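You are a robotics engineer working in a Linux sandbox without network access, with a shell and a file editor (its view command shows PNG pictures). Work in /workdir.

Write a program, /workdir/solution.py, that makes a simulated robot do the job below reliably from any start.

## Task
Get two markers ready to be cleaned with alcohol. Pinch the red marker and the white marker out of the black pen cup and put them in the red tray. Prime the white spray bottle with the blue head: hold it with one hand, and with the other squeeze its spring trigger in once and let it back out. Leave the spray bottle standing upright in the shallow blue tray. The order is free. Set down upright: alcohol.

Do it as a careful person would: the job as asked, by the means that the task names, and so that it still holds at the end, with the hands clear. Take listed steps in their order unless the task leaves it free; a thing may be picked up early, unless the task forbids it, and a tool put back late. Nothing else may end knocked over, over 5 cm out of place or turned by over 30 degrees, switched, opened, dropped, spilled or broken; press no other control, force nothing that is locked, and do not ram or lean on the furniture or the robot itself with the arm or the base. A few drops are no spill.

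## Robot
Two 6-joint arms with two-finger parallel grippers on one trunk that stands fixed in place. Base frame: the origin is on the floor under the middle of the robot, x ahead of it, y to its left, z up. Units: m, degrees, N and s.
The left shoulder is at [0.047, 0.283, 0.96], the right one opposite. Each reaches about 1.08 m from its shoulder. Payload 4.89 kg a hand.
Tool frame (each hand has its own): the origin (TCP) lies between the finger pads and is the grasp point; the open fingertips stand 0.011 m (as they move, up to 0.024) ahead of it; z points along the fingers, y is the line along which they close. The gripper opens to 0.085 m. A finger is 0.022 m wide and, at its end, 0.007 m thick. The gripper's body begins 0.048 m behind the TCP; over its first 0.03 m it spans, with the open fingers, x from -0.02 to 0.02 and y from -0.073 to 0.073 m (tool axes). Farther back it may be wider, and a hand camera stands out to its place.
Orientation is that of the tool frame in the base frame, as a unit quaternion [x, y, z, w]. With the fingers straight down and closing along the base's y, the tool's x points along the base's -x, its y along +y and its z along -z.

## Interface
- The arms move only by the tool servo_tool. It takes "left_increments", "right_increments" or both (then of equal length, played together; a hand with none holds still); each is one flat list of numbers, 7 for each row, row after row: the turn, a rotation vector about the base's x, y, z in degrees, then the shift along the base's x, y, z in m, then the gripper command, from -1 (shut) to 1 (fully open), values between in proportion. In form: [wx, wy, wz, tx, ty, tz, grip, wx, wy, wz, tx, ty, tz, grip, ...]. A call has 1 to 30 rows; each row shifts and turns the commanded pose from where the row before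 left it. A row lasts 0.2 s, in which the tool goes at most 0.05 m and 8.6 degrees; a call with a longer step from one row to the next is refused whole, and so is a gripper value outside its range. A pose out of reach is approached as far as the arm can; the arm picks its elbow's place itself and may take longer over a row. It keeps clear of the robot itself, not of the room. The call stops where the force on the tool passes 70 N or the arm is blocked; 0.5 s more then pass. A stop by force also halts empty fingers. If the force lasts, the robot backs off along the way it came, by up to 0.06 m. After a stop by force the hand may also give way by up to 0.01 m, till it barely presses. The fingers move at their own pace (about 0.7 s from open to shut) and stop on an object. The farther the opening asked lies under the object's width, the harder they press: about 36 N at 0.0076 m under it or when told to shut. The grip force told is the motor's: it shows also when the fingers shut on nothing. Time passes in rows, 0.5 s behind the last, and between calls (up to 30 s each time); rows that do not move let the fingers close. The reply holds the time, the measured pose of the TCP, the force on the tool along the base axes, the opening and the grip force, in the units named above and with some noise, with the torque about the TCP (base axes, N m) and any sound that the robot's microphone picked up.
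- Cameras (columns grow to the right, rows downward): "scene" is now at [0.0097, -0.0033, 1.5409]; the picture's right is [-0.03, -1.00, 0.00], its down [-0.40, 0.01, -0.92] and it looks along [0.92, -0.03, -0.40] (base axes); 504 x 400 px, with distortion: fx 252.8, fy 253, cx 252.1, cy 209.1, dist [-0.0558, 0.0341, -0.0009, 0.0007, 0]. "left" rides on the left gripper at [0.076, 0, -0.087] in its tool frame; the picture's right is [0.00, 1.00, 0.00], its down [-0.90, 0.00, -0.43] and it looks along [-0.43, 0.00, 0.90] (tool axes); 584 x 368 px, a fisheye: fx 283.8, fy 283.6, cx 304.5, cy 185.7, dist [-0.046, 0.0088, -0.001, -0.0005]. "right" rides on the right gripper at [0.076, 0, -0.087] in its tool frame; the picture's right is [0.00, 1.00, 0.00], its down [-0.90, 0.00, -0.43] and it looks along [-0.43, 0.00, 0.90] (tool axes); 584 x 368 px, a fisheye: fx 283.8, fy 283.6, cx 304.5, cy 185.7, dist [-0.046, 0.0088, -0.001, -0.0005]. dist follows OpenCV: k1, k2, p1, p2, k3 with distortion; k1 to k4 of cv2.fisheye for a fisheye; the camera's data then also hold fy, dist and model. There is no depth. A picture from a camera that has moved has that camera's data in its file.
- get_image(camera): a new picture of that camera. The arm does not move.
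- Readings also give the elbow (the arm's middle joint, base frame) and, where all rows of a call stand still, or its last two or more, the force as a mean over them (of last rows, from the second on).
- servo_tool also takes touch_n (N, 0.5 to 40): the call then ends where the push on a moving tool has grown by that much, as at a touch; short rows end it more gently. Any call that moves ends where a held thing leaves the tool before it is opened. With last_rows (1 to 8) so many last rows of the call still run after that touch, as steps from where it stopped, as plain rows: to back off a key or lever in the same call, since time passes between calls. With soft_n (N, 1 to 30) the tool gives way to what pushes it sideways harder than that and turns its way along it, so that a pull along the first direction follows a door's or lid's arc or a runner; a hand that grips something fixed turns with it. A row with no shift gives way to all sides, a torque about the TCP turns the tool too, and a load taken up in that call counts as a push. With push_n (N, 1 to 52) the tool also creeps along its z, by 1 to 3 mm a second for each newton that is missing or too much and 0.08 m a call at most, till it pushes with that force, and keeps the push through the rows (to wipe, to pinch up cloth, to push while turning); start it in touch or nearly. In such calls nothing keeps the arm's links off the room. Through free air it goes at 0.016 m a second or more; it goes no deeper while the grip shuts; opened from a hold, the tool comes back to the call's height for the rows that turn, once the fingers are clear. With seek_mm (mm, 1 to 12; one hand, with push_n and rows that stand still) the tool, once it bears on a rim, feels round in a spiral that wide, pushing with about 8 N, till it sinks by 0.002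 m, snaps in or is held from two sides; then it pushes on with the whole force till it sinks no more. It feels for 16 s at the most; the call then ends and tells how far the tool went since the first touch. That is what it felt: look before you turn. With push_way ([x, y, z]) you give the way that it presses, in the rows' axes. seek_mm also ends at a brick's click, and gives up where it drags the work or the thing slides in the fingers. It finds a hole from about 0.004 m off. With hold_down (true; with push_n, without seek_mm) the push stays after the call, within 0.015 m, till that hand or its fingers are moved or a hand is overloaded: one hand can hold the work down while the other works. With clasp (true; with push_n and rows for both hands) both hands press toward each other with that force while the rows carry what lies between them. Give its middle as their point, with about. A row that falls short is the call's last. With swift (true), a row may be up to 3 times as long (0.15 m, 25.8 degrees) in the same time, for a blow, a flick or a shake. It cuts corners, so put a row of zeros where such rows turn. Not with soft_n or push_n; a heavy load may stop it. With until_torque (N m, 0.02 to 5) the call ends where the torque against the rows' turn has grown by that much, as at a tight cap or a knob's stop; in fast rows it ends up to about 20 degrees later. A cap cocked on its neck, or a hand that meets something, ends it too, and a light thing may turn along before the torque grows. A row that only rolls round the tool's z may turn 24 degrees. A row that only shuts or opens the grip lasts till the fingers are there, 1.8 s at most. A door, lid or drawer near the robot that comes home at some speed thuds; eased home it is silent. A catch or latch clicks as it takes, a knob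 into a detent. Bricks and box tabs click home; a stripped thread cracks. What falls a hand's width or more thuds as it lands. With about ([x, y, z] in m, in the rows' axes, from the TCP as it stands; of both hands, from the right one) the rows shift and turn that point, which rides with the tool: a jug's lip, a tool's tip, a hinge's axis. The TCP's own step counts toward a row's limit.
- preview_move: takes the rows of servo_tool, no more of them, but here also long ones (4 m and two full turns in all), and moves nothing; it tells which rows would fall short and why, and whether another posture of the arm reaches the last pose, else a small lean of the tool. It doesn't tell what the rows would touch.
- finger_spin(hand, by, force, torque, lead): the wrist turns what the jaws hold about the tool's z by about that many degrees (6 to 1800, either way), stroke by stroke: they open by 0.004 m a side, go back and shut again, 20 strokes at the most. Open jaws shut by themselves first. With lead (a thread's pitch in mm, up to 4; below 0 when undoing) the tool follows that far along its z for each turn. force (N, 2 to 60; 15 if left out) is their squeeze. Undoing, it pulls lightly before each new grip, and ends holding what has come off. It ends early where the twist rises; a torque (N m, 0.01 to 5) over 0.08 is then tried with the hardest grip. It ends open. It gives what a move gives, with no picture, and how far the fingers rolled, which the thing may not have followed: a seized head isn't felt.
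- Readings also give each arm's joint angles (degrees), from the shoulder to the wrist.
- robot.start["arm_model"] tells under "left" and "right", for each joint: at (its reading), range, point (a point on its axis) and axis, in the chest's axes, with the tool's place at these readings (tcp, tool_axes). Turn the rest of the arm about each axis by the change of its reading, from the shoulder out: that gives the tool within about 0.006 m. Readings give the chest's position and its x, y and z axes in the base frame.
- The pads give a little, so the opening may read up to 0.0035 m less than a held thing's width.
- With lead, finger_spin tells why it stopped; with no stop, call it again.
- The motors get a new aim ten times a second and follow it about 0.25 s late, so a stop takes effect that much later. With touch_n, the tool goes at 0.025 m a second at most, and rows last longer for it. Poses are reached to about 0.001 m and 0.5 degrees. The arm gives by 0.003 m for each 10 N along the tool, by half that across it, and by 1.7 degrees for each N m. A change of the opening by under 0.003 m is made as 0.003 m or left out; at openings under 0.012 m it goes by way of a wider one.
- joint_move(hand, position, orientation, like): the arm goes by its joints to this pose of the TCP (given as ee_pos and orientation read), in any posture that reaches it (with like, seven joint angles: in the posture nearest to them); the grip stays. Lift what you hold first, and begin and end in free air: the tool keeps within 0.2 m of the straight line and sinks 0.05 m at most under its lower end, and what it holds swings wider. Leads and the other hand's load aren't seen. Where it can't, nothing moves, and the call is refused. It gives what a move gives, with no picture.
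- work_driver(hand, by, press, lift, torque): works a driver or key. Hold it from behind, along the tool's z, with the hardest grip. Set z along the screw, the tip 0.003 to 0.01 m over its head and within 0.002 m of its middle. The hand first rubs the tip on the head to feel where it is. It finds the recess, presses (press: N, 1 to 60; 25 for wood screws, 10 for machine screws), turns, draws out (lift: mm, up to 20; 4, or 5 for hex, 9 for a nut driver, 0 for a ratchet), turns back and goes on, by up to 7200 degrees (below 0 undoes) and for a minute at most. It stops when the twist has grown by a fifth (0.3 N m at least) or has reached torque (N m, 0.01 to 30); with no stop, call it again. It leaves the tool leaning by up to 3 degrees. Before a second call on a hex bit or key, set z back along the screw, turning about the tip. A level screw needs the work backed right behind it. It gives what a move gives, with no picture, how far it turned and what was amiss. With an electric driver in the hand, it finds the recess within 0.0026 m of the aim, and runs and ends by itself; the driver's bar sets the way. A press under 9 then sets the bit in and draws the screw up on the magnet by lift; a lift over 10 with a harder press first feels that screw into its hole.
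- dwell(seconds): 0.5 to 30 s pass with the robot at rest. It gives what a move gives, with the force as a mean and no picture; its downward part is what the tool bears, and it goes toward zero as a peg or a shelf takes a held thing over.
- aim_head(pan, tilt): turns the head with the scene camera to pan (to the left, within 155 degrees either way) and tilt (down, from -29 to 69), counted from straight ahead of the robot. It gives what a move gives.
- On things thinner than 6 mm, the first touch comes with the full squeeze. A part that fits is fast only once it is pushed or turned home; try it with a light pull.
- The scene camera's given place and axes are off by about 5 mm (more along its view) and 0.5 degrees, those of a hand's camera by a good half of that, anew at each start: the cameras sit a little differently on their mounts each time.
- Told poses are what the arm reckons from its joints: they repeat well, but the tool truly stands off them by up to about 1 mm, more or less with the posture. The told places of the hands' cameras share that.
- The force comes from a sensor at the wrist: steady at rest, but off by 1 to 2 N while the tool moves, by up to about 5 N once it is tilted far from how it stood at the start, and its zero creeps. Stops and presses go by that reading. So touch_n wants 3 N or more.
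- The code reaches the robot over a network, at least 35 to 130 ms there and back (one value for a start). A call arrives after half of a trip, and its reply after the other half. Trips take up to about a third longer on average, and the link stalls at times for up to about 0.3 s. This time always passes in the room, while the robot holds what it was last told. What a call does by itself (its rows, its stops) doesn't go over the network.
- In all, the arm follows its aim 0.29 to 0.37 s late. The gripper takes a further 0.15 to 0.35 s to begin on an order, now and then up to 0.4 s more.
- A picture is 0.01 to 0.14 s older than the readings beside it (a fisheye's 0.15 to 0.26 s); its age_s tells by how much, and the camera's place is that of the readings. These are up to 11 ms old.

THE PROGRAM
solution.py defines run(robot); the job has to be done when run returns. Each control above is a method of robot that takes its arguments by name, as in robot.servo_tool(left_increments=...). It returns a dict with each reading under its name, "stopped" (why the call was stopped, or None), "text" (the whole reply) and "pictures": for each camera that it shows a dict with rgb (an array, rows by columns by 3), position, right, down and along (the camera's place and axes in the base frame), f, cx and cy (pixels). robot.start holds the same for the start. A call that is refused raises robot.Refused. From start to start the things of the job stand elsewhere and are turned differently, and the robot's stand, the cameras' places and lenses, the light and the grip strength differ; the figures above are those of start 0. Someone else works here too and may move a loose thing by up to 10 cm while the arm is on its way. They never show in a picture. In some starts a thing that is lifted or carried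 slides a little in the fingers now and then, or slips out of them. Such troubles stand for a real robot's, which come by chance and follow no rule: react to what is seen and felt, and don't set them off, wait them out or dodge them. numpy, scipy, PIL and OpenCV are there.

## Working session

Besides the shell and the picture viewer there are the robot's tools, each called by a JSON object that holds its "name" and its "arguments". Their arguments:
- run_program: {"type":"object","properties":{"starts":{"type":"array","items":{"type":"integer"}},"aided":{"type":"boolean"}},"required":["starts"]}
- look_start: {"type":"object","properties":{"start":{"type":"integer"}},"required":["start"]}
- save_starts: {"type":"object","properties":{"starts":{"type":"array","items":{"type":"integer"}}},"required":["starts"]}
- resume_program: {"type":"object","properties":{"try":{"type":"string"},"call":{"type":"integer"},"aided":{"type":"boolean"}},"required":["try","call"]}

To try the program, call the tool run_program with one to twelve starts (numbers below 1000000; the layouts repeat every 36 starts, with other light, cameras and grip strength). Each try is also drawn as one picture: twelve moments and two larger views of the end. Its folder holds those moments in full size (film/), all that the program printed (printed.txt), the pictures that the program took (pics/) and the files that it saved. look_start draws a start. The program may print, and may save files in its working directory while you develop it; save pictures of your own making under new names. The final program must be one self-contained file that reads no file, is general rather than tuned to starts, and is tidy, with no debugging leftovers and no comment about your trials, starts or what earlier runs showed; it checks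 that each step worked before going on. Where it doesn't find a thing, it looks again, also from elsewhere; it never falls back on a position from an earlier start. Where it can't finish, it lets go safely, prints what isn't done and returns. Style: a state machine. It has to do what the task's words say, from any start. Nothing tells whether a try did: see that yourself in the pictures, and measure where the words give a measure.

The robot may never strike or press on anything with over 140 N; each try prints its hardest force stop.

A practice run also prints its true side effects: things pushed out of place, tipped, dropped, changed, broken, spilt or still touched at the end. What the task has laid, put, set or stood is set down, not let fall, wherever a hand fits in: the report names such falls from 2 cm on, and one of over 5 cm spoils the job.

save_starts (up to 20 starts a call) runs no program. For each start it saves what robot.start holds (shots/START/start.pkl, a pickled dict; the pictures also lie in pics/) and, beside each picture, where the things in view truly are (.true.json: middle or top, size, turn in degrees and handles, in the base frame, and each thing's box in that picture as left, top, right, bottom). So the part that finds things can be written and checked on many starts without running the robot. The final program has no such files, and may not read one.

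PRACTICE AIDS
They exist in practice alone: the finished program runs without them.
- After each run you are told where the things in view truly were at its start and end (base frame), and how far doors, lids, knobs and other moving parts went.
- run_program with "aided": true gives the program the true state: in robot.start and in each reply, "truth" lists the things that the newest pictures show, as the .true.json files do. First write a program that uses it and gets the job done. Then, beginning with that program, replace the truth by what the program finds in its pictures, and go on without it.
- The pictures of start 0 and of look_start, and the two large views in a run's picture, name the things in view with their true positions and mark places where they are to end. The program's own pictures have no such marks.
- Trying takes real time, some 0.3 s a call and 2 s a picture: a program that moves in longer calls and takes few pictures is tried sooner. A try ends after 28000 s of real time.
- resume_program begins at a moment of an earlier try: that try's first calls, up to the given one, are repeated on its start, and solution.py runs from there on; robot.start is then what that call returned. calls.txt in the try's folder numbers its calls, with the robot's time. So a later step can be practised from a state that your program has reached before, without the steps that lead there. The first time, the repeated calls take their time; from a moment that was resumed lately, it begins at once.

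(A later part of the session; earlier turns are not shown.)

```bash
cd /workdir && cat src/f_sight.py
```

```text
# ---------------------------------------------------------------- pictures

WOOD = np.array([215.0, 200.0, 150.0], np.float32)


def ramp(values, zero, one):
    return np.clip((values - zero) / (one - zero), 0, 1)


class Mount:
    """How a camera truly sits, from where it is told to sit, and how well the fit scored that showed it."""

    def __init__(self):
        self.offset, self.score = np.eye(4), 0.0


class Picture:
    """A picture with its colours balanced on the desk's wood, and the balls of the arms as they stood."""

    def __init__(self, data, mount, arms):
        self.told, self.mount = frame(*(np.array(data[key]) for key in ("position", "right", "along"))), mount
        self.focal, self.centre = np.array([data["f"], data["fy"]]), np.array([data["cx"], data["cy"]])
        self.distortion, self.fisheye = data["dist"], data["model"] == "fisheye"
        rgb = cv2.GaussianBlur(np.asarray(data["rgb"], np.float32), (0, 0), 0.6)
        red, green, blue = np.moveaxis(rgb, -1, 0)
        wood = (red > 100) & (np.abs(green - 0.91 * red) < 0.11 * red) & (np.abs(blue - 0.66 * red) < 0.15 * red)
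        self.rgb = rgb * WOOD / (np.median(rgb[wood], axis=0) if wood.sum() > 500 else 0.9 * WOOD)
        centres, radii = np.vstack([arm.centres for arm in arms]), np.concatenate([arm.radii for arm in arms])
        outside = np.linalg.norm(centres - self.position, axis=1) > radii + 0.025
        self.centres, self.radii = centres[outside], radii[outside] + 0.003

    @property
    def view(self):
        """The camera's true pose, as far as it is known by now."""
        return self.told @ self.mount.offset

    @property
    def position(self):
        return self.view[:3, 3]

    @cached_property
    def colours(self):
        """For each colour, how well each pixel has it, from 0 to 1."""
        total = self.rgb.sum(axis=-1) + 10
        r, g, b = np.moveaxis(self.rgb, -1, 0) / total
        light, redness, coolness = total / WOOD.sum(), r - g - 2.5 * np.maximum(g - b, 0), b - r
        hue = (g - r) / np.maximum(coolness, 0.01)
        red = ramp(redness, 0.03, 0.15) * ramp(light, 0.06, 0.12)
        glow = redness * total
        red_around = cv2.blur(red * glow, (141, 141)) / np.maximum(cv2.blur(red, (141, 141)), 0.5)
        return {"red": red,
                "scarlet": ramp(glow - np.maximum(red_around, 20), 0, 55),
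                "teal": ramp(coolness, 0.10, 0.22) * ramp(hue, 0.42, 0.54),
                "blue": ramp(coolness, 0.06, 0.22) * ramp(hue, 0.68, 0.56),
                "white": ramp(coolness, -0.095, -0.035) * ramp(coolness, 0.2, 0.12) * ramp(light, 0.35, 0.7),
                "grey": ramp(coolness, -0.08, -0.03) * ramp(coolness, 0.26, 0.14),
                "black": ramp(light, 0.55, 0.3) * ramp(redness * light, 0.05, 0.02) * ramp(coolness, 0.25, 0.15),
                "wood": ramp(light, 0.45, 0.6) * (r - g < 0.06) * (b > 0.2) * ((coolness < -0.06) | (light > 1.1))}

    def project(self, points):
        x, y, z = np.moveaxis(((points - self.position) @ self.view[:3, :3]).astype(np.float32), -1, 0)
        k = self.distortion
        if self.fisheye:
            radius = np.hypot(x, y) + 1e-9
            angle = np.arctan2(radius, z)
            square = angle * angle
            scale = angle * (1 + square * (k[0] + square * (k[1] + square * (k[2] + square * k[3])))) / radius
            u, v, seen = x * scale, y * scale, angle < 1.04
        else:
            a, b = x / np.maximum(z, 0.01), y / np.maximum(z, 0.01)
            square = a * a + b * b
            scale = 1 + square * (k[0] + square * (k[1] + square * k[4]))
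            u = a * scale + 2 * k[2] * a * b + k[3] * (square + 2 * a * a)
            v, seen = b * scale + k[2] * (square + 2 * b * b) + 2 * k[3] * a * b, square < 2.5
        return np.where(seen[..., None], np.stack([u, v], axis=-1) * self.focal + self.centre, -9).astype(np.float32)

    @staticmethod
    def sample(layer, pixels):
        """The layer's values at a table of pixels."""
        return cv2.remap(layer.astype(np.float32, copy=False), pixels, None, cv2.INTER_LINEAR)

    def shows(self, points, things=()):
        """Which points lie in the picture, hidden by neither the arms nor these things."""
        pixels = self.project(points)
        shown = np.all((pixels > 6) & (pixels < np.subtract(self.rgb.shape[1::-1], 7)), axis=-1)
        rays, centres = points - self.position, self.centres - self.position
        along = np.clip(unit(rays) @ centres.T, 0, np.linalg.norm(rays, axis=1, keepdims=True))
        shown &= np.all(dot(centres, centres) + along * (along - 2 * unit(rays) @ centres.T) > self.radii ** 2, axis=1)
        if things:
            way_out = points[:, None] - np.arange(0.005, 0.25, 0.005)[:, None] * unit(rays)[:, None]
            ahead = dot(way_out - self.position, rays[:, None]) > 0
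            for thing in things:
                low, high = thing.bounds()
                near = ahead & np.all((way_out > low - 0.002) & (way_out < high + 0.002), axis=-1)
                near[near] = thing.distance(way_out[near]) < 0.0015
                shown &= ~near.any(axis=1)
        return shown


# ---------------------------------------------------------------- fitting outlines

PROBE_PIXELS = np.array([-6.0, -2.5, -0.9, 0.9, 2.5, 6.0])
Fit = namedtuple("Fit", "score shown pose")


class Outline:
    """Probes just inside and outside the outline that a part has in a picture, fixed to the thing."""

    def __init__(self, picture, part, pose, things=None):
        self.picture, self.layer = picture, picture.colours[part.colour]
        rays = placed(pose, part.corners) - picture.position
        sight = unit(rays.mean(axis=0))
        view = frame(sight, unit(np.cross(sight, picture.view[:3, 1])), sight)[:3, :3]
        flat = rays @ view[:, :2] / np.maximum(rays @ view[:, 2:], 0.01)
        hull = cv2.convexHull(flat.astype(np.float32), returnPoints=False).ravel()
        hull = np.append(hull, hull[0])
        marks = np.append(0, np.cumsum(np.linalg.norm(np.diff(flat[hull], axis=0), axis=1)))
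        at = np.interp((np.arange(part.probes) + 0.5) / part.probes * marks[-1], marks, np.arange(len(hull)))
        start, edge = rays[hull[at.astype(int)]], np.diff(rays[hull], axis=0)[at.astype(int)]
        points = start + (at % 1)[:, None] * edge
        pixel = np.linalg.norm(points, axis=1, keepdims=True) / picture.focal[0]
        probes = points[:, None] + np.clip(pixel * PROBE_PIXELS, -0.006, 0.006)[..., None] * unit(np.cross(edge, points))[:, None]
        if things is not None:
            probes = probes[picture.shows(points + picture.position, things)]
        self.probes = placed(np.linalg.inv(pose), probes + picture.position)

    def contrast(self, poses):
        """For each pose, the sum over the probes of how much more the inside has the colour than the outside."""
        pixels = self.picture.project(placed(poses, self.probes[::2, [0, -1]].reshape(-1, 3)))
        values = self.picture.sample(self.layer, pixels)
        return 2 * np.sum(values[:, ::2] - values[:, 1::2], axis=1)

    def match(self, poses):
        """Like contrast, and sharper: it also asks for an edge right on the outline."""
        pixels = self.picture.project(placed(poses, self.probes.reshape(-1, 3)))
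        deep, inner, _, _, outer, far = self.picture.sample(self.layer, pixels).reshape(len(poses), -1, 6).T
        rgb = self.picture.sample(self.picture.rgb, pixels).reshape(len(poses), -1, 6, 3)
        edge = np.linalg.norm(rgb[:, :, 2] - rgb[:, :, 3], axis=-1).T
        return np.sum(0.25 * (deep - far) + 0.25 * (inner - outer) + 0.6 * inner * edge / (edge + 40), axis=0)


def refine(shape, pose, pictures, spread, things=(), pivot=None, rounds=12):
    """The pose near this one in which the shape fits the pictures best.

    Spread tells how far it may shift along and turn about the axes of the pivot, which is level unless given.
    """
    pivot = standing(placed(pose, shape.corners).mean(axis=0)) if pivot is None else pivot
    rest, spread = np.linalg.inv(pivot) @ pose, np.asarray(spread, float)
    random, mean, covariance = np.random.default_rng(0), np.zeros(6), np.eye(6)
    probes = len(pictures) * sum(part.probes for part in shape.parts)
    for remaining in range(rounds, -1, -1):
        pose = pivot @ twist(mean * spread) @ rest
        screens = things if things is None else [*things, *(Thing("", screen, pose) for screen in shape.screens)]
        outlines = [Outline(picture, part, pose, screens) for picture in pictures for part in shape.parts]
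        outlines = [outline for outline in outlines if len(outline.probes)]
        shown = sum(len(outline.probes) for outline in outlines)
        if not remaining or not shown:
            score = sum(outline.match(pose[None])[0] for outline in outlines) / max(shown, 0.25 * probes)
            return Fit(score, shown / probes, pose)
        steps = random.multivariate_normal(mean, covariance, 30 * np.count_nonzero(spread), method="eigh")
        poses = pivot @ twist(steps * spread) @ rest
        scores = sum(outline.match(poses) for outline in outlines) / shown
        best = steps[np.argsort(0.002 * dot(steps, steps) - scores)[:len(steps) // 7]]
        covariance = 0.2 * covariance + 0.8 * (best - mean).T @ (best - mean) / len(best)
        mean = best.mean(axis=0)


def search(shape, pictures, rests, places, count=4):
    """The few best poses, well apart, of those that the rests take when they are shifted to the places."""
    part, found = shape.parts[0], []
    hints = [cv2.dilate(picture.colours[part.colour], np.ones((7, 7))) for picture in pictures]
    tiles = np.unique(np.rint(places / 0.12), axis=0, return_inverse=True)[1].ravel()
    for rest in rests:
        corners = placed(rest, part.corners)
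        middles = places + np.average(corners, axis=0, weights=ramp(corners[:, 2], *corners[:, 2].max() - [0.2, 0]))
        likely = sum(picture.sample(hint, picture.project(middles[None]))[0] > 0.3 for picture, hint in zip(pictures, hints))
        for tile in np.unique(tiles[likely > 0]):
            poses = shifted(rest, places[(tiles == tile) & (likely > 0)])
            middle = shifted(rest, (poses[:, :3, 3] - rest[:3, 3]).mean(axis=0))
            scores = sum(Outline(picture, part, middle).contrast(poses) for picture in pictures for part in shape.parts)
            found.append((scores.max(), poses[scores.argmax()]))
    best = []
    for _, pose in sorted(found, key=lambda pair: -pair[0]):
        if all(shape.offset(pose, other) > 0.02 for other in best):
            best.append(pose)
            if len(best) == count:
                break
    return best


# ---------------------------------------------------------------- finding and measuring

BETTER, GONE, FOUND, SURE, CALIBRATED = 0.05, 0.16, 0.25, 0.45, 0.6
REACH, NEAR = 1.3, 0.13
PADS = Shape([rod(OPEN, 0, 0.01)], [Part("black", np.column_stack(combinations(
    [-0.0105, 0.0105], [0.043 * side, 0.0445 * side], [-0.0285, 0.009])), 48) for side in (-1, 1)])
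# How far a fit may shift and turn a thing, along and about x, y and z.
FLAT, ROUND = np.array([0.008, 0.008, 0, 0, 0, 8]), np.array([0.006, 0.006, 0, 0, 0, 0])
FREE, ON_MOUNT = np.array([0.004, 0.004, 0.003, 4, 4, 4]), np.array([0.003, 0.003, 0.005, 0, 0, 0.3])
SLIDING, SWINGING = np.array([0.001, 0.001, 0.006, 0.5, 1, 0]), np.array([0.003, 0.001, 0.006, 0.5, 4, 0])
SPINNING = np.array([0, 0, 0, 0.5, 0, 3])


def grid(middle, radius, spacing, z=DESK):
    """Places on a level disc."""
    x, y = combinations(*[np.arange(-radius, radius + 1e-9, spacing)] * 2)
    return triple(middle[0] + x, middle[1] + y, z)[np.hypot(x, y) <= radius]


def upright_rests(count, span=360):
    return standing(np.zeros(3), np.arange(count) * span / count)


def leaning_rests(tilts, count, span=360):
    """Poses of a marker that leans by these angles, with its foot on the floor."""
    heading, tilt = combinations(np.arange(count) * span / count, tilts)
    axis = way(heading, tilt - 90.0)
    origin = axis * MARKER_HALF * np.where(tilt[:, None] < 45, 1, UP) + MARKER_RADIUS * np.sin(np.radians(tilt))[:, None] * UP
    return frame(origin, way(heading, tilt), axis)


class Eyes:
    """Takes pictures and keeps the world's things up to date with them."""

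    def __init__(self, robot, world):
        self.robot, self.world = robot, world
        self.mounts = {camera: Mount() for camera in ("scene", "left", "right")}

    def shoot(self, camera):
        """A new picture. Where it shows the open fingers' pads, they tell how the camera sits on its hand."""
        arms, mount = self.world.arms, self.mounts[camera]
        picture = Picture(self.robot.get_image(camera=camera)["pictures"][camera], mount, [arm.cloud() for arm in arms])
        for arm in arms:
            if arm.name == camera and arm.width > OPEN - 0.001 and mount.score < CALIBRATED:
                view = picture.view
                fit = refine(PADS, arm.pose, [picture], ON_MOUNT, None, view, rounds=16)
                if fit.score > max(mount.score, SURE):
                    mount.offset = np.linalg.inv(picture.told) @ arm.pose @ np.linalg.inv(fit.pose) @ view
                    mount.score = fit.score
        return picture

    def map_desk(self, pictures):
        points = Desk.POINTS.reshape(-1, 3)
        bare = np.zeros(Desk.POINTS.shape[:2], bool)
        for picture in pictures:
            wood = picture.sample(picture.colours["wood"], picture.project(Desk.POINTS)) > 0.5
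            wood[wood] = picture.shows(points[wood.ravel()])
            bare |= wood
        labels = ndimage.label(ndimage.binary_opening(bare, iterations=2))[0]
        if not labels.any():
            raise Setback("the desk is not in sight")
        bare &= ndimage.binary_dilation(labels == np.bincount(labels[labels > 0]).argmax(), iterations=2)
        bearing, reach = heading_of(Desk.POINTS).astype(int) // 2 + 90, np.linalg.norm(Desk.POINTS[..., :2], axis=-1)
        edge = np.full(181, np.inf)
        np.minimum.at(edge, bearing[bare], reach[bare])
        self.world.desk = Desk(reach >= ndimage.grey_opening(edge, 7)[bearing], bare)

    def fit(self, thing, pictures, spread, pose=None, pivot=None):
        return refine(thing.shape, thing.pose if pose is None else pose, pictures, spread, self.world.measured(thing), pivot)

    def kinds(self, thing, places):
        """The ways in which a thing may rest at these places: its poses at the origin, the places, and their spread."""
        world = self.world
        if thing.shape is CUP:
            return [(upright_rests(1), places, ROUND)]
        if thing.shape.load is None:
            return [(upright_rests(15, 180), places, FLAT)]
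        places = world.floor(places)
        if thing.shape is BOTTLE:
            lying = [upright_rests(45) @ rest for rest in BOTTLE_LYING]
            return [(rests, places, FLAT) for rests in (upright_rests(18), *lying)] + [(np.vstack(lying)[::2], places, FREE)]
        kinds = [(leaning_rests([90], 18, 180), places, FLAT), (leaning_rests([78], 24), places, FREE)]
        if np.any(world.cup.surrounds(places)):
            feet = world.floor(grid(world.cup.place, CUP_RADIUS - 0.01, 0.003))
            kinds[:0] = [(leaning_rests([0], 1), feet, ROUND), (leaning_rests([5, 20, 35], 12), feet, FREE)]
        return kinds

    def possible(self, thing, pose):
        """Whether a marker or the bottle can have this pose without reaching into something else."""
        if thing.shape.load is None:
            return True
        centres, radii = placed(pose, thing.shape.load[:, :3]), thing.shape.load[:, 3]
        others = [*self.world.measured(thing), self.world.desk]
        return all(np.min(other.distance(centres) - radii) > -0.004 for other in others)

    def find(self, thing, pictures, near=None):
        """The best fit of a thing near a place, or anywhere on the desk; None if the pictures do not show it."""
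        desk, fits = self.world.desk, []
        places = grid(np.zeros(2), REACH, 0.01) if near is None else grid(near, NEAR, 0.005)
        for miss in thing.misses * (near is None):
            places = places[np.linalg.norm(places - miss, axis=1) > 0.08]
        for rests, spots, spread in self.kinds(thing, places[desk.read(desk.beyond, places) < 0]):
            for pose in search(thing.shape, pictures, rests, spots):
                fit = self.fit(thing, pictures, spread, pose)
                if fit.score > FOUND and self.possible(thing, fit.pose):
                    fits.append((fit.score * fit.shown ** 0.5 * (0.8 if spread is FREE else 1), fit))
            if any(fit.score > SURE for _, fit in fits):
                break
        return max(fits, key=lambda pair: pair[0])[1] if fits else None

    def locate(self, thing, pictures):
        if fit := self.find(thing, pictures):
            thing.pose, thing.doubt = fit.pose, ROUGH

    def measure(self, thing, pictures):
        if fit := self.find(thing, pictures, thing.place):
            thing.pose, thing.doubt, thing.misses = fit.pose, 0.0, []
            if thing is self.world.blue_tray:
                self.find_figures(pictures)

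    def find_figures(self, pictures):
        world, tray = self.world, self.world.blue_tray
        places = grid(tray.place, BLUE_HALF[0], 0.003)
        world.figures = []
        for pose in search(FIGURE, pictures, upright_rests(1), world.floor(places[tray.surrounds(places)]), count=6):
            figure = Thing("figure", FIGURE, pose)
            fit = self.fit(figure, pictures, ROUND)
            if fit.score * fit.shown > 0.17 and all(other.distance(fit.pose[:3, 3] + 0.01 * UP) > 0.01 for other in world.measured(None)):
                figure.pose = fit.pose
                world.figures.append(figure)

    def has_moved(self, thing, pictures, tolerance):
        """Whether the pictures show that a thing has left the place where it was measured."""
        fit = self.fit(thing, pictures, FLAT)
        shift, sight = fit.pose[:3, 3] - thing.place, unit((thing.place - pictures[0].position) * [1, 1, 0])
        shift -= 0.5 * (shift @ sight) * sight
        return fit.shown > 0.15 and (fit.score < GONE or np.linalg.norm(shift) > tolerance)

    def fit_hold(self, arm, pictures, seeds, spread):
        """The best fit of the held thing near these poses, with the spread's z along its slide and y across the pads."""
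        across, fits = np.cross([0, 1, 0], arm.slide_way), []
        for pose in seeds:
            turned_tool = pose @ np.linalg.inv(arm.hold)
            pivot = frame(arm.pose[:3, 3], turned_tool[:3, :3] @ across, turned_tool[:3, :3] @ arm.slide_way)
            fits.append(self.fit(arm.held, pictures, spread, pose, pivot))
        return max(fits, key=lambda fit: fit.score * fit.shown ** 0.5)

    def swung_seeds(self, arm, side_views):
        """For each turn about the fingers' closing line, the best pose of the held thing anywhere between the fingers."""
        slide, depth = combinations(np.arange(0, 0.11, 0.004), np.arange(-0.056, 0.025, 0.004))
        steps = slide[:, None] * arm.slide_way + depth[:, None] * unit(UP - arm.slide_way[2] * arm.slide_way)
        tools = arm.pose @ twist(np.arange(-40, 41, 10.0)[:, None] * [0, 0, 0, 0, 1, 0])
        return [pose for tool in tools
                for pose in search(arm.held.shape, side_views, [tool @ arm.hold], steps @ tool[:3, :3].T, count=1)]

    def find_slid(self, arm, own_view, side_views):
        """The pose of the held thing if the pictures show that it has slid in the fingers, else None."""
        thing, pictures, down = arm.held, [own_view, *side_views], arm.pose[:3, :3] @ arm.slide_way
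        here = self.fit(thing, pictures, FREE / 4)
        slid = self.fit_hold(arm, pictures, [shifted(thing.pose, slide * down) for slide in (0, 0.02, 0.04, 0.065, 0.09)], SLIDING)
        spread = SWINGING + SPINNING * (thing.shape is BOTTLE and arm.width < 2 * BODY_HALF[1] - 0.004)
        swung = self.fit_hold(arm, pictures, [thing.pose, slid.pose, *self.swung_seeds(arm, side_views)], spread)
        if swung.score > max(here.score + BETTER, slid.score + BETTER, FOUND):
            pose = swung.pose
        elif slid.score > max(here.score + BETTER, FOUND):
            pose = shifted(thing.pose, (slid.pose[:3, 3] - thing.place) @ down * down)
        else:
            return None
        return pose if thing.shape.offset(pose, thing.pose) > 0.004 else None
```

```bash
cd /workdir && cat src/a_head.py src/c_world.py
```

```text
"""Lays the red and the white marker in the red tray, primes the spray bottle and stands it in the blue tray.

The head camera finds the things roughly; the hand cameras measure them by fitting their outlines. Every move is
planned on a model of the arms and of what stands on the desk. The job itself is the state machine in Job.
Units are m, degrees and N; a pose is a 4 x 4 matrix in the base frame.
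"""
import copy
import itertools
from collections import namedtuple
from contextlib import suppress
from enum import Enum, auto
from functools import cached_property

import cv2
import numpy as np
from scipy import ndimage, optimize
from scipy.spatial.distance import cdist
from scipy.spatial.transform import Rotation, Slerp

DESK = 1.05
UP = np.array([0.0, 0.0, 1.0])


class Setback(Exception):
    """A step did not work out; the job takes stock and goes on."""


# ---------------------------------------------------------------- geometry

def unit(vector):
    return vector / np.maximum(np.linalg.norm(vector, axis=-1, keepdims=True), 1e-12)


def dot(a, b):
    return np.sum(a * b, axis=-1)


def triple(x, y, z):
    return np.stack(np.broadcast_arrays(x, y, z), axis=-1).astype(float)


def way(heading, pitch=0.0):
    """The direction with this heading that points down by pitch."""
    heading, pitch = np.radians(heading), np.radians(pitch)
    return triple(np.cos(heading) * np.cos(pitch), np.sin(heading) * np.cos(pitch), -np.sin(pitch))


def heading_of(vector):
    return np.degrees(np.arctan2(vector[..., 1], vector[..., 0]))


def frame(origin, x, z):
    origin, x, z = np.broadcast_arrays(origin, x, z)
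    pose = np.zeros(origin.shape[:-1] + (4, 4))
    pose[..., :3, :] = np.stack([x, np.cross(z, x), z, origin], axis=-1)
    pose[..., 3, 3] = 1.0
    return pose


def standing(origin, yaw=0.0):
    return frame(origin, way(yaw), UP)


def aimed(origin, heading, pitch, camera_up):
    """A tool pose whose fingers close along a level line."""
    return frame(origin, way(heading, pitch - 90.0) * (1 if camera_up else -1), way(heading, pitch))


def twist(steps):
    """Poses for rows of a shift and a rotation vector."""
    axes = Rotation.from_rotvec(steps[..., 3:], degrees=True).as_matrix()
    return frame(steps[..., :3], axes[..., 0], axes[..., 2])


def shifted(pose, shift):
    return frame(pose[..., :3, 3] + shift, pose[..., :3, 0], pose[..., :3, 2])


def backed(pose, distance):
    return shifted(pose, -distance * pose[..., :3, 2])


def placed(pose, points):
    return points @ np.swapaxes(pose[..., :3, :3], -1, -2) + pose[..., None, :3, 3]


def turn_between(a, b):
    return Rotation.from_matrix(b[..., :3, :3] @ np.swapaxes(a[..., :3, :3], -1, -2)).as_rotvec(degrees=True)


def apart(a, b):
    """The distance and the angle between two poses."""
    return np.linalg.norm(b[..., :3, 3] - a[..., :3, 3], axis=-1), np.linalg.norm(turn_between(a, b), axis=-1)


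def line(a, b, spacing=0.012):
    """Poses on the straight way from a to b."""
    distance, angle = apart(a, b)
    share = np.linspace(0, 1, int(max(distance / spacing, angle / 4)) + 2)[:, None]
    axes = Rotation.from_rotvec(share * turn_between(a, b), degrees=True).as_matrix() @ a[:3, :3]
    return frame(a[:3, 3] + share * (b[:3, 3] - a[:3, 3]), axes[:, :, 0], axes[:, :, 2])


def combinations(*values):
    return [grid.ravel() for grid in np.meshgrid(*values, indexing="ij")]


def balls(xs, ys, zs, radius):
    return np.column_stack(combinations(xs, ys, zs, [radius]))


def rim_distance(points, half, corner):
    """Signed distance, seen from above, from a rounded rectangle about the origin."""
    over = np.abs(points[..., :2]) - np.asarray(half) + corner
    return np.linalg.norm(np.maximum(over, 0), axis=-1) + np.minimum(over.max(axis=-1), 0) - corner


def ring(half, corner, z, x=0.0):
    """Points round a level rounded rectangle."""
    out = way(np.arange(9, 360, 18.0))
    return corner * out + np.sign(out) * [half[0] - corner, half[1] - corner, 0] + [x, 0, z]


# ---------------------------------------------------------------- the things

Prism = namedtuple("Prism", "half corner low high x wall", defaults=(0.0, None))
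Part = namedtuple("Part", "colour corners probes")


class Shape:
    """Prisms to keep clear of, convex parts that show in one colour, and balls that stand for it in the hand.

    A screen is a piece of the thing itself that may hide its parts.
    """

    def __init__(self, prisms, parts=(), load=None, screens=()):
        self.prisms, self.parts, self.load, self.screens = prisms, parts, load, screens
        self.corners = np.vstack([ring(p.half, p.corner, z, p.x) for p in prisms for z in (p.low, p.high)])

    def offset(self, a, b):
        """How far the shape stands out of one of these poses when it takes the other."""
        return cdist(placed(a, self.corners), placed(b, self.corners)).min(axis=1).max()


def rod(radius, low, high, wall=None):
    return Prism((radius, radius), radius, low, high, wall=wall)


def turned(*profile):
    """The corners of a round part, from pairs of radius and height."""
    return np.vstack([ring((radius, radius), radius, z) for radius, z in profile])


def boxed(half, corner, *profile):
    """The corners of a part with a rounded rectangle for a plan, from pairs of inset and height."""
    return np.vstack([ring(np.subtract(half, inset), max(corner - inset, 0.002), z) for inset, z in profile])


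def slab(outline, half_width):
    return np.array([(x, y, z) for x, z in outline for y in (-half_width, half_width)])


def marker_shape(colour):
    return Shape([rod(MARKER_RADIUS, -MARKER_HALF, MARKER_HALF)],
                 [Part(colour, turned((0.0064, -MARKER_HALF), (0.0064, MARKER_HALF)), 72)],
                 balls([0], [0], np.linspace(-0.069, 0.069, 24), MARKER_RADIUS))


def tray_shape(colour, half, height):
    return Shape([Prism(half, TRAY_CORNER, 0, height, wall=TRAY_WALL)],
                 [Part(colour, boxed(half, TRAY_CORNER, (0.003, 0), (0, height)), 64)])


MARKER_RADIUS, MARKER_HALF = 0.007, 0.075
CUP_RADIUS, CUP_HEIGHT = 0.045, 0.095
BODY_HALF, BODY_CORNER, NECK_RADIUS = (0.033, 0.025), 0.007, 0.015
FIGURE_RADIUS, FIGURE_HEIGHT = 0.017, 0.052
RED_HALF, BLUE_HALF = (0.100, 0.065), (0.120, 0.070)
TRAY_CORNER, TRAY_WALL, TRAY_FLOOR = 0.018, 0.004, 0.004

# A marker's origin is its middle and its z runs along it. The other things have theirs in the middle of the foot.
CUP = Shape([rod(CUP_RADIUS, 0, CUP_HEIGHT, wall=0.004)],
            [Part("black", turned((CUP_RADIUS, 0), (CUP_RADIUS, CUP_HEIGHT)), 48)])
FIGURE = Shape([rod(FIGURE_RADIUS, 0, FIGURE_HEIGHT)],
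               [Part("grey", turned((0.017, 0), (0.017, 0.005), (0.009, 0.015)), 24),
                Part("grey", turned((0.0135, 0.035), (0.0135, 0.048)), 16)])
TRUNK = Shape([Prism((0.14, 0.14), 0.08, 0, 1.65)])
# The bottle's x runs toward the nozzle.
NOZZLE = Shape([Prism((0.0055, 0.009), 0.002, 0.192, 0.210, 0.0535)])
BOTTLE = Shape([Prism(BODY_HALF, BODY_CORNER, 0, 0.103), rod(NECK_RADIUS, 0.1, 0.18),
                Prism((0.050, 0.012), 0.002, 0.179, 0.212, 0.009), Prism((0.011, 0.012), 0.002, 0.168, 0.18, -0.029),
                Prism((0.006, 0.007), 0.002, 0.142, 0.186, 0.041)],
               [Part("blue", slab([(-0.033, 0.200), (-0.024, 0.209), (0.042, 0.212), (0.045, 0.209), (0.045, 0.190),
                                   (0.012, 0.181), (-0.017, 0.179), (-0.038, 0.179)], 0.012), 48),
                Part("blue", slab([(-0.040, 0.170), (-0.037, 0.168), (-0.017, 0.179), (-0.033, 0.200)], 0.012), 12),
                Part("white", boxed(BODY_HALF, BODY_CORNER, (0.003, 0), (0, 0.005), (0, 0.09), (0.006, 0.102)), 32),
                Part("white", turned((NECK_RADIUS, 0.124), (NECK_RADIUS, 0.167)), 12)],
               np.vstack([balls([-0.022, 0, 0.022], [-0.014, 0.014], [0.012, 0.04, 0.065, 0.09], 0.013),
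                          balls([0], [0], [0.125, 0.155], 0.018), balls([0.041], [0], [0.15, 0.17], 0.008),
                          balls([-0.022, 0, 0.022, 0.042], [0], [0.196], 0.018)]), [NOZZLE])
# The bottle may lie on either side, on its back or on its nozzle.
BOTTLE_LYING = [frame(triple(0, 0, BODY_HALF[1]), way(side), way(0)) for side in (90, -90)]
BOTTLE_LYING += [frame(triple(0, 0, BODY_HALF[0]), way(0, side - rise), way(0, -rise)) for side, rise in ((-90, 2.4), (90, 7.4))]


class Thing:
    """A thing on the desk. Its pose is None while it is not found, and its doubt tells how far off that may be."""

    def __init__(self, name, shape, pose=None, doubt=0.0):
        self.name, self.shape, self.pose, self.doubt = name, shape, pose, doubt
        self.misses = []

    @property
    def measured(self):
        return self.pose is not None and not self.doubt

    @property
    def place(self):
        return self.pose[:3, 3]

    @property
    def middle(self):
        return np.mean(self.bounds(), axis=0)

    @property
    def upright(self):
        return self.pose[2, 2] > 0.99

    @property
    def lowest(self):
        return self.bounds()[0][2] + self.doubt

    def local(self, points):
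        return (points - self.place) @ self.pose[:3, :3]

    def bounds(self):
        corners = placed(self.pose, self.shape.corners)
        return corners.min(axis=0) - self.doubt, corners.max(axis=0) + self.doubt

    def surrounds(self, points):
        """Which points lie, seen from above, within the rim of this tray or cup."""
        return self.pose is not None and rim_distance(self.local(points), *self.shape.prisms[0][:2]) < 0

    def distance(self, points):
        points = self.local(points)
        nearest = np.inf
        for prism in self.shape.prisms:
            side = rim_distance(points - [prism.x, 0, 0], prism.half, prism.corner)
            if prism.wall:
                side = np.abs(side + prism.wall / 2) - prism.wall / 2
            end = np.maximum(prism.low - points[..., 2], points[..., 2] - prism.high)
            outside = np.hypot(np.maximum(side, 0), np.maximum(end, 0))
            nearest = np.minimum(nearest, outside + np.minimum(np.maximum(side, end), 0))
        return nearest - self.doubt


class Desk:
    """A map of the desk: its edge, the bare wood, and the rest of its top, where low clutter may lie."""
    CELL, CLUTTER = 0.01, 0.025
    CORNER = np.array([-0.5, -1.6])
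    POINTS = triple(*np.meshgrid(CORNER[0] + CELL * np.arange(210), CORNER[1] + CELL * np.arange(320),
                                 indexing="ij"), DESK)

    def __init__(self, top, bare):
        self.beyond = self.CELL * (ndimage.distance_transform_edt(~top) - ndimage.distance_transform_edt(top))
        self.room = self.CELL * ndimage.distance_transform_edt(bare)
        self.clutter = self.CLUTTER * ndimage.binary_dilation(~bare & (self.beyond < -0.02), iterations=4)

    def read(self, layer, points):
        cell = np.rint((points[..., :2] - self.CORNER) / self.CELL).astype(int)
        return layer[np.clip(cell[..., 0], 0, layer.shape[0] - 1), np.clip(cell[..., 1], 0, layer.shape[1] - 1)]

    def distance(self, points, wary=False):
        beyond, above = self.read(self.beyond, points), points[..., 2] - DESK - wary * self.read(self.clutter, points)
        return np.where(beyond > 0, np.hypot(beyond, np.maximum(above, 0)), above)


# ---------------------------------------------------------------- clearance and routes

FAR = 0.06
ROUGH, SLIGHT = 0.035, 0.005
SAG = 0.025  # A load may slide down in the fingers, so it is carried that much higher over other things.
FIGURES = Shape([Prism(BLUE_HALF, TRAY_CORNER, 0, FIGURE_HEIGHT)])
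JOINT_WEIGHTS = np.array([2, 2, 2, 1, 1, 0.5])
SWERVES, RISES = list(itertools.product((0, 0.08, 0.18, -0.1), (0, -0.12, 0.12))), (0, 0.025, 0.045, 0.08, 0.13, 0.19)


class World:
    """What is known of the arms, the desk and the things on it."""

    def __init__(self):
        self.arms = [Arm("left"), Arm("right")]
        self.desk = Desk(Desk.POINTS[..., 0] > 0.45, np.zeros(Desk.POINTS.shape[:2], bool))
        self.trunk = Thing("trunk", TRUNK, standing(np.array([-0.03, 0, 0])))
        self.bottle = Thing("spray bottle", BOTTLE)
        self.cup = Thing("pen cup", CUP)
        self.red_tray = Thing("red tray", tray_shape("red", RED_HALF, 0.035))
        self.blue_tray = Thing("blue tray", tray_shape("teal", BLUE_HALF, 0.025))
        self.markers = [Thing("white marker", marker_shape("white")), Thing("red marker", marker_shape("scarlet"))]
        self.fixtures = [self.bottle, self.red_tray, self.cup, self.blue_tray]
        self.figures = []
        self.random, self.unrest = np.random.default_rng(0), 0.0

    def other(self, arm):
        return self.arms[arm is self.arms[0]]

    def floor(self, points):
        """The points, moved down to the floor of a tray or the cup, or else to the desk."""
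        raised = False
        for vessel in (self.red_tray, self.blue_tray, self.cup):
            raised = raised | vessel.surrounds(points)
        return triple(points[..., 0], points[..., 1], DESK + TRAY_FLOOR * raised)

    def things(self, without=()):
        """The things whose places are known. Till the blue tray is measured, its figures count as one block."""
        tray = self.blue_tray
        things = [*self.fixtures, *self.markers]
        if tray.measured:
            things += self.figures
        elif tray not in without:
            things.append(Thing("figures", FIGURES, tray.pose, tray.doubt))
        return [thing for thing in things if thing.pose is not None and thing not in without]

    def measured(self, without):
        return [thing for thing in self.things([without]) if thing.measured]

    def mistrust(self, thing):
        """Takes a thing, and what lies in it, to be only roughly where it was."""
        held = [arm.held for arm in self.arms]
        for other in self.things(held):
            if other is thing or thing.shape.prisms[0].wall and thing.surrounds(other.place):
                other.doubt = ROUGH

    def whim(self, count):
        """Chance costs. They grow with the setbacks, so that a plan which has failed is not made again."""
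        return self.unrest * self.random.random(count)

    def clearance(self, arm, joints, width=None, load=None, without=(), partner=None, sag=0.0):
        """The least gap, up to FAR, round the arm for each row of joint angles; -inf for a row out of reach.

        Unless partner tells where the other arm is, it counts as parked if its hand is empty.
        """
        joints = np.atleast_2d(joints)
        gaps = np.full(len(joints), -np.inf)
        valid = ~np.isnan(joints[:, 0])
        if not valid.any():
            return gaps
        centres, radii, links = arm.body(joints[valid], arm.width if width is None else width, load)
        gap = np.minimum(FAR, self.desk.distance(centres, wary=radii > 0.015) - radii - 0.01 * (radii > 0.045))
        hand, inner = slice(links + PAD_BALLS, None), slice(INNER_BALLS)
        own = np.linalg.norm(centres[:, hand, None] - centres[:, None, inner], axis=-1)
        gap[:, 0] = np.minimum(gap[:, 0], np.min(own - radii[hand, None] - radii[inner], axis=(1, 2)) + 0.01)
        if load is not None and sag:
            centres = np.concatenate([centres, centres[:, -len(load):] - sag * UP], axis=1)
            radii, gap = np.append(radii, load[:, 3]), np.hstack([gap, gap[:, -len(load):]])
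        other = self.other(arm)
        partner = partner or other.cloud(None if other.held else REST[other.flipped])
        for obstacle in self.things([*without, arm.held]) + [self.trunk, partner]:
            low, high = obstacle.bounds()
            reach = (radii + FAR)[:, None]
            near = np.all((centres > low - reach) & (centres < high + reach), axis=-1)
            if near.any():
                gap[near] = np.minimum(gap[near], obstacle.distance(centres[near]) - radii[near.nonzero()[1]])
        gaps[valid] = gap.min(axis=1)
        return gaps

    def sweep(self, arm, flipped, start, goal, **how):
        """The gaps along a straight move of the tool; -inf if the arm cannot follow it."""
        joints = arm.inverse(line(start, goal), flipped)
        if not np.all(np.abs(np.diff(joints, axis=0)) < 25):
            return np.array([-np.inf])
        return self.clearance(arm, joints, **how)

    def route(self, arm, goal, level=False):
        """Legs (rows of joint angles) that lead the arm to the goal in its present posture, or None.

        The legs run straight in the joints; level legs run straight in the room, so that a load stays upright.
        A load is carried low and away from the desk's edge, as far as that can be done.
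        """
        if np.isnan(goal[0]):
            return None
        start, flipped, margin = arm.joints, arm.flipped, 0.02 if arm.held else 0.03
        how = dict(load=arm.load, partner=self.other(arm).cloud(), sag=SAG)
        ends = [arm.forward(start), arm.forward(goal)]
        end_gaps = self.clearance(arm, [start, goal], **how)
        if end_gaps[1] < -0.002:
            return None
        stops = [[start], [goal]]
        for pose, other, found in zip(ends, ends[::-1], stops):
            back, onward = (unit((place - pose[:3, 3]) * [1, 1, 0]) for place in (arm.mount, other[:3, 3]))
            steps = [reach * back + side * np.cross(UP, back) for reach, side in SWERVES] + [0.06 * onward, 0.11 * onward]
            joints = arm.inverse(shifted(pose, np.array([rise * UP + step for rise in RISES for step in steps][1:])), flipped)
            found.extend(joints[self.clearance(arm, joints, **how) > margin])
        chains = [[start, a, b, b, goal] for a, b in itertools.product(*stops)]
        if not level:
            chains += [[start, a, REST[flipped], b, goal] for a, b in itertools.product(stops[0][::5], stops[1][::5])]
        steps = np.linalg.norm(np.diff(chains, axis=1) * JOINT_WEIGHTS, axis=2)
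        places = arm.forward(np.array(chains)[:, 1:-1])[..., :3, 3]
        risk = places[..., 2] + np.maximum(self.desk.read(self.desk.beyond, places) + 0.15, 0)
        costs = steps.sum(axis=1) + 5 * np.count_nonzero(steps, axis=1) + bool(arm.held) * risk @ [1000, 500, 500]
        legs = {}

        def leg(a, b):
            key = (a.tobytes(), b.tobytes())
            if key not in legs:
                if level:
                    joints = np.vstack([a, arm.inverse(line(arm.forward(a), arm.forward(b), 0.02), flipped)[1:]])
                else:
                    joints = np.linspace(a, b, int(np.abs((b - a) * JOINT_WEIGHTS).max() / 3) + 2)
                legs[key] = None
                if np.all(np.abs(np.diff(joints, axis=0)) < 25):
                    poses = arm.forward(joints)
                    needed = margin
                    for pose, gap in zip(ends, end_gaps):
                        distance, angle = apart(pose[None], poses)
                        needed = np.minimum(needed, gap - 0.003 + 0.05 * np.maximum(distance + angle / 500 - 0.03, 0))
                    if all(np.all(self.clearance(arm, joints[part], **how) >= needed[part])
                           for part in (slice(2, None, 5), slice(None))):
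                        legs[key] = joints
            return legs[key]

        for number in np.argsort(costs):
            pairs = [(a, b) for a, b in itertools.pairwise(chains[number]) if a is not b]
            if len(legs) > 500:
                break
            if all(leg(a, b) is not None for a, b in pairs[:1] + pairs[:0:-1]):
                return [leg(a, b) for a, b in pairs]
        return None
```

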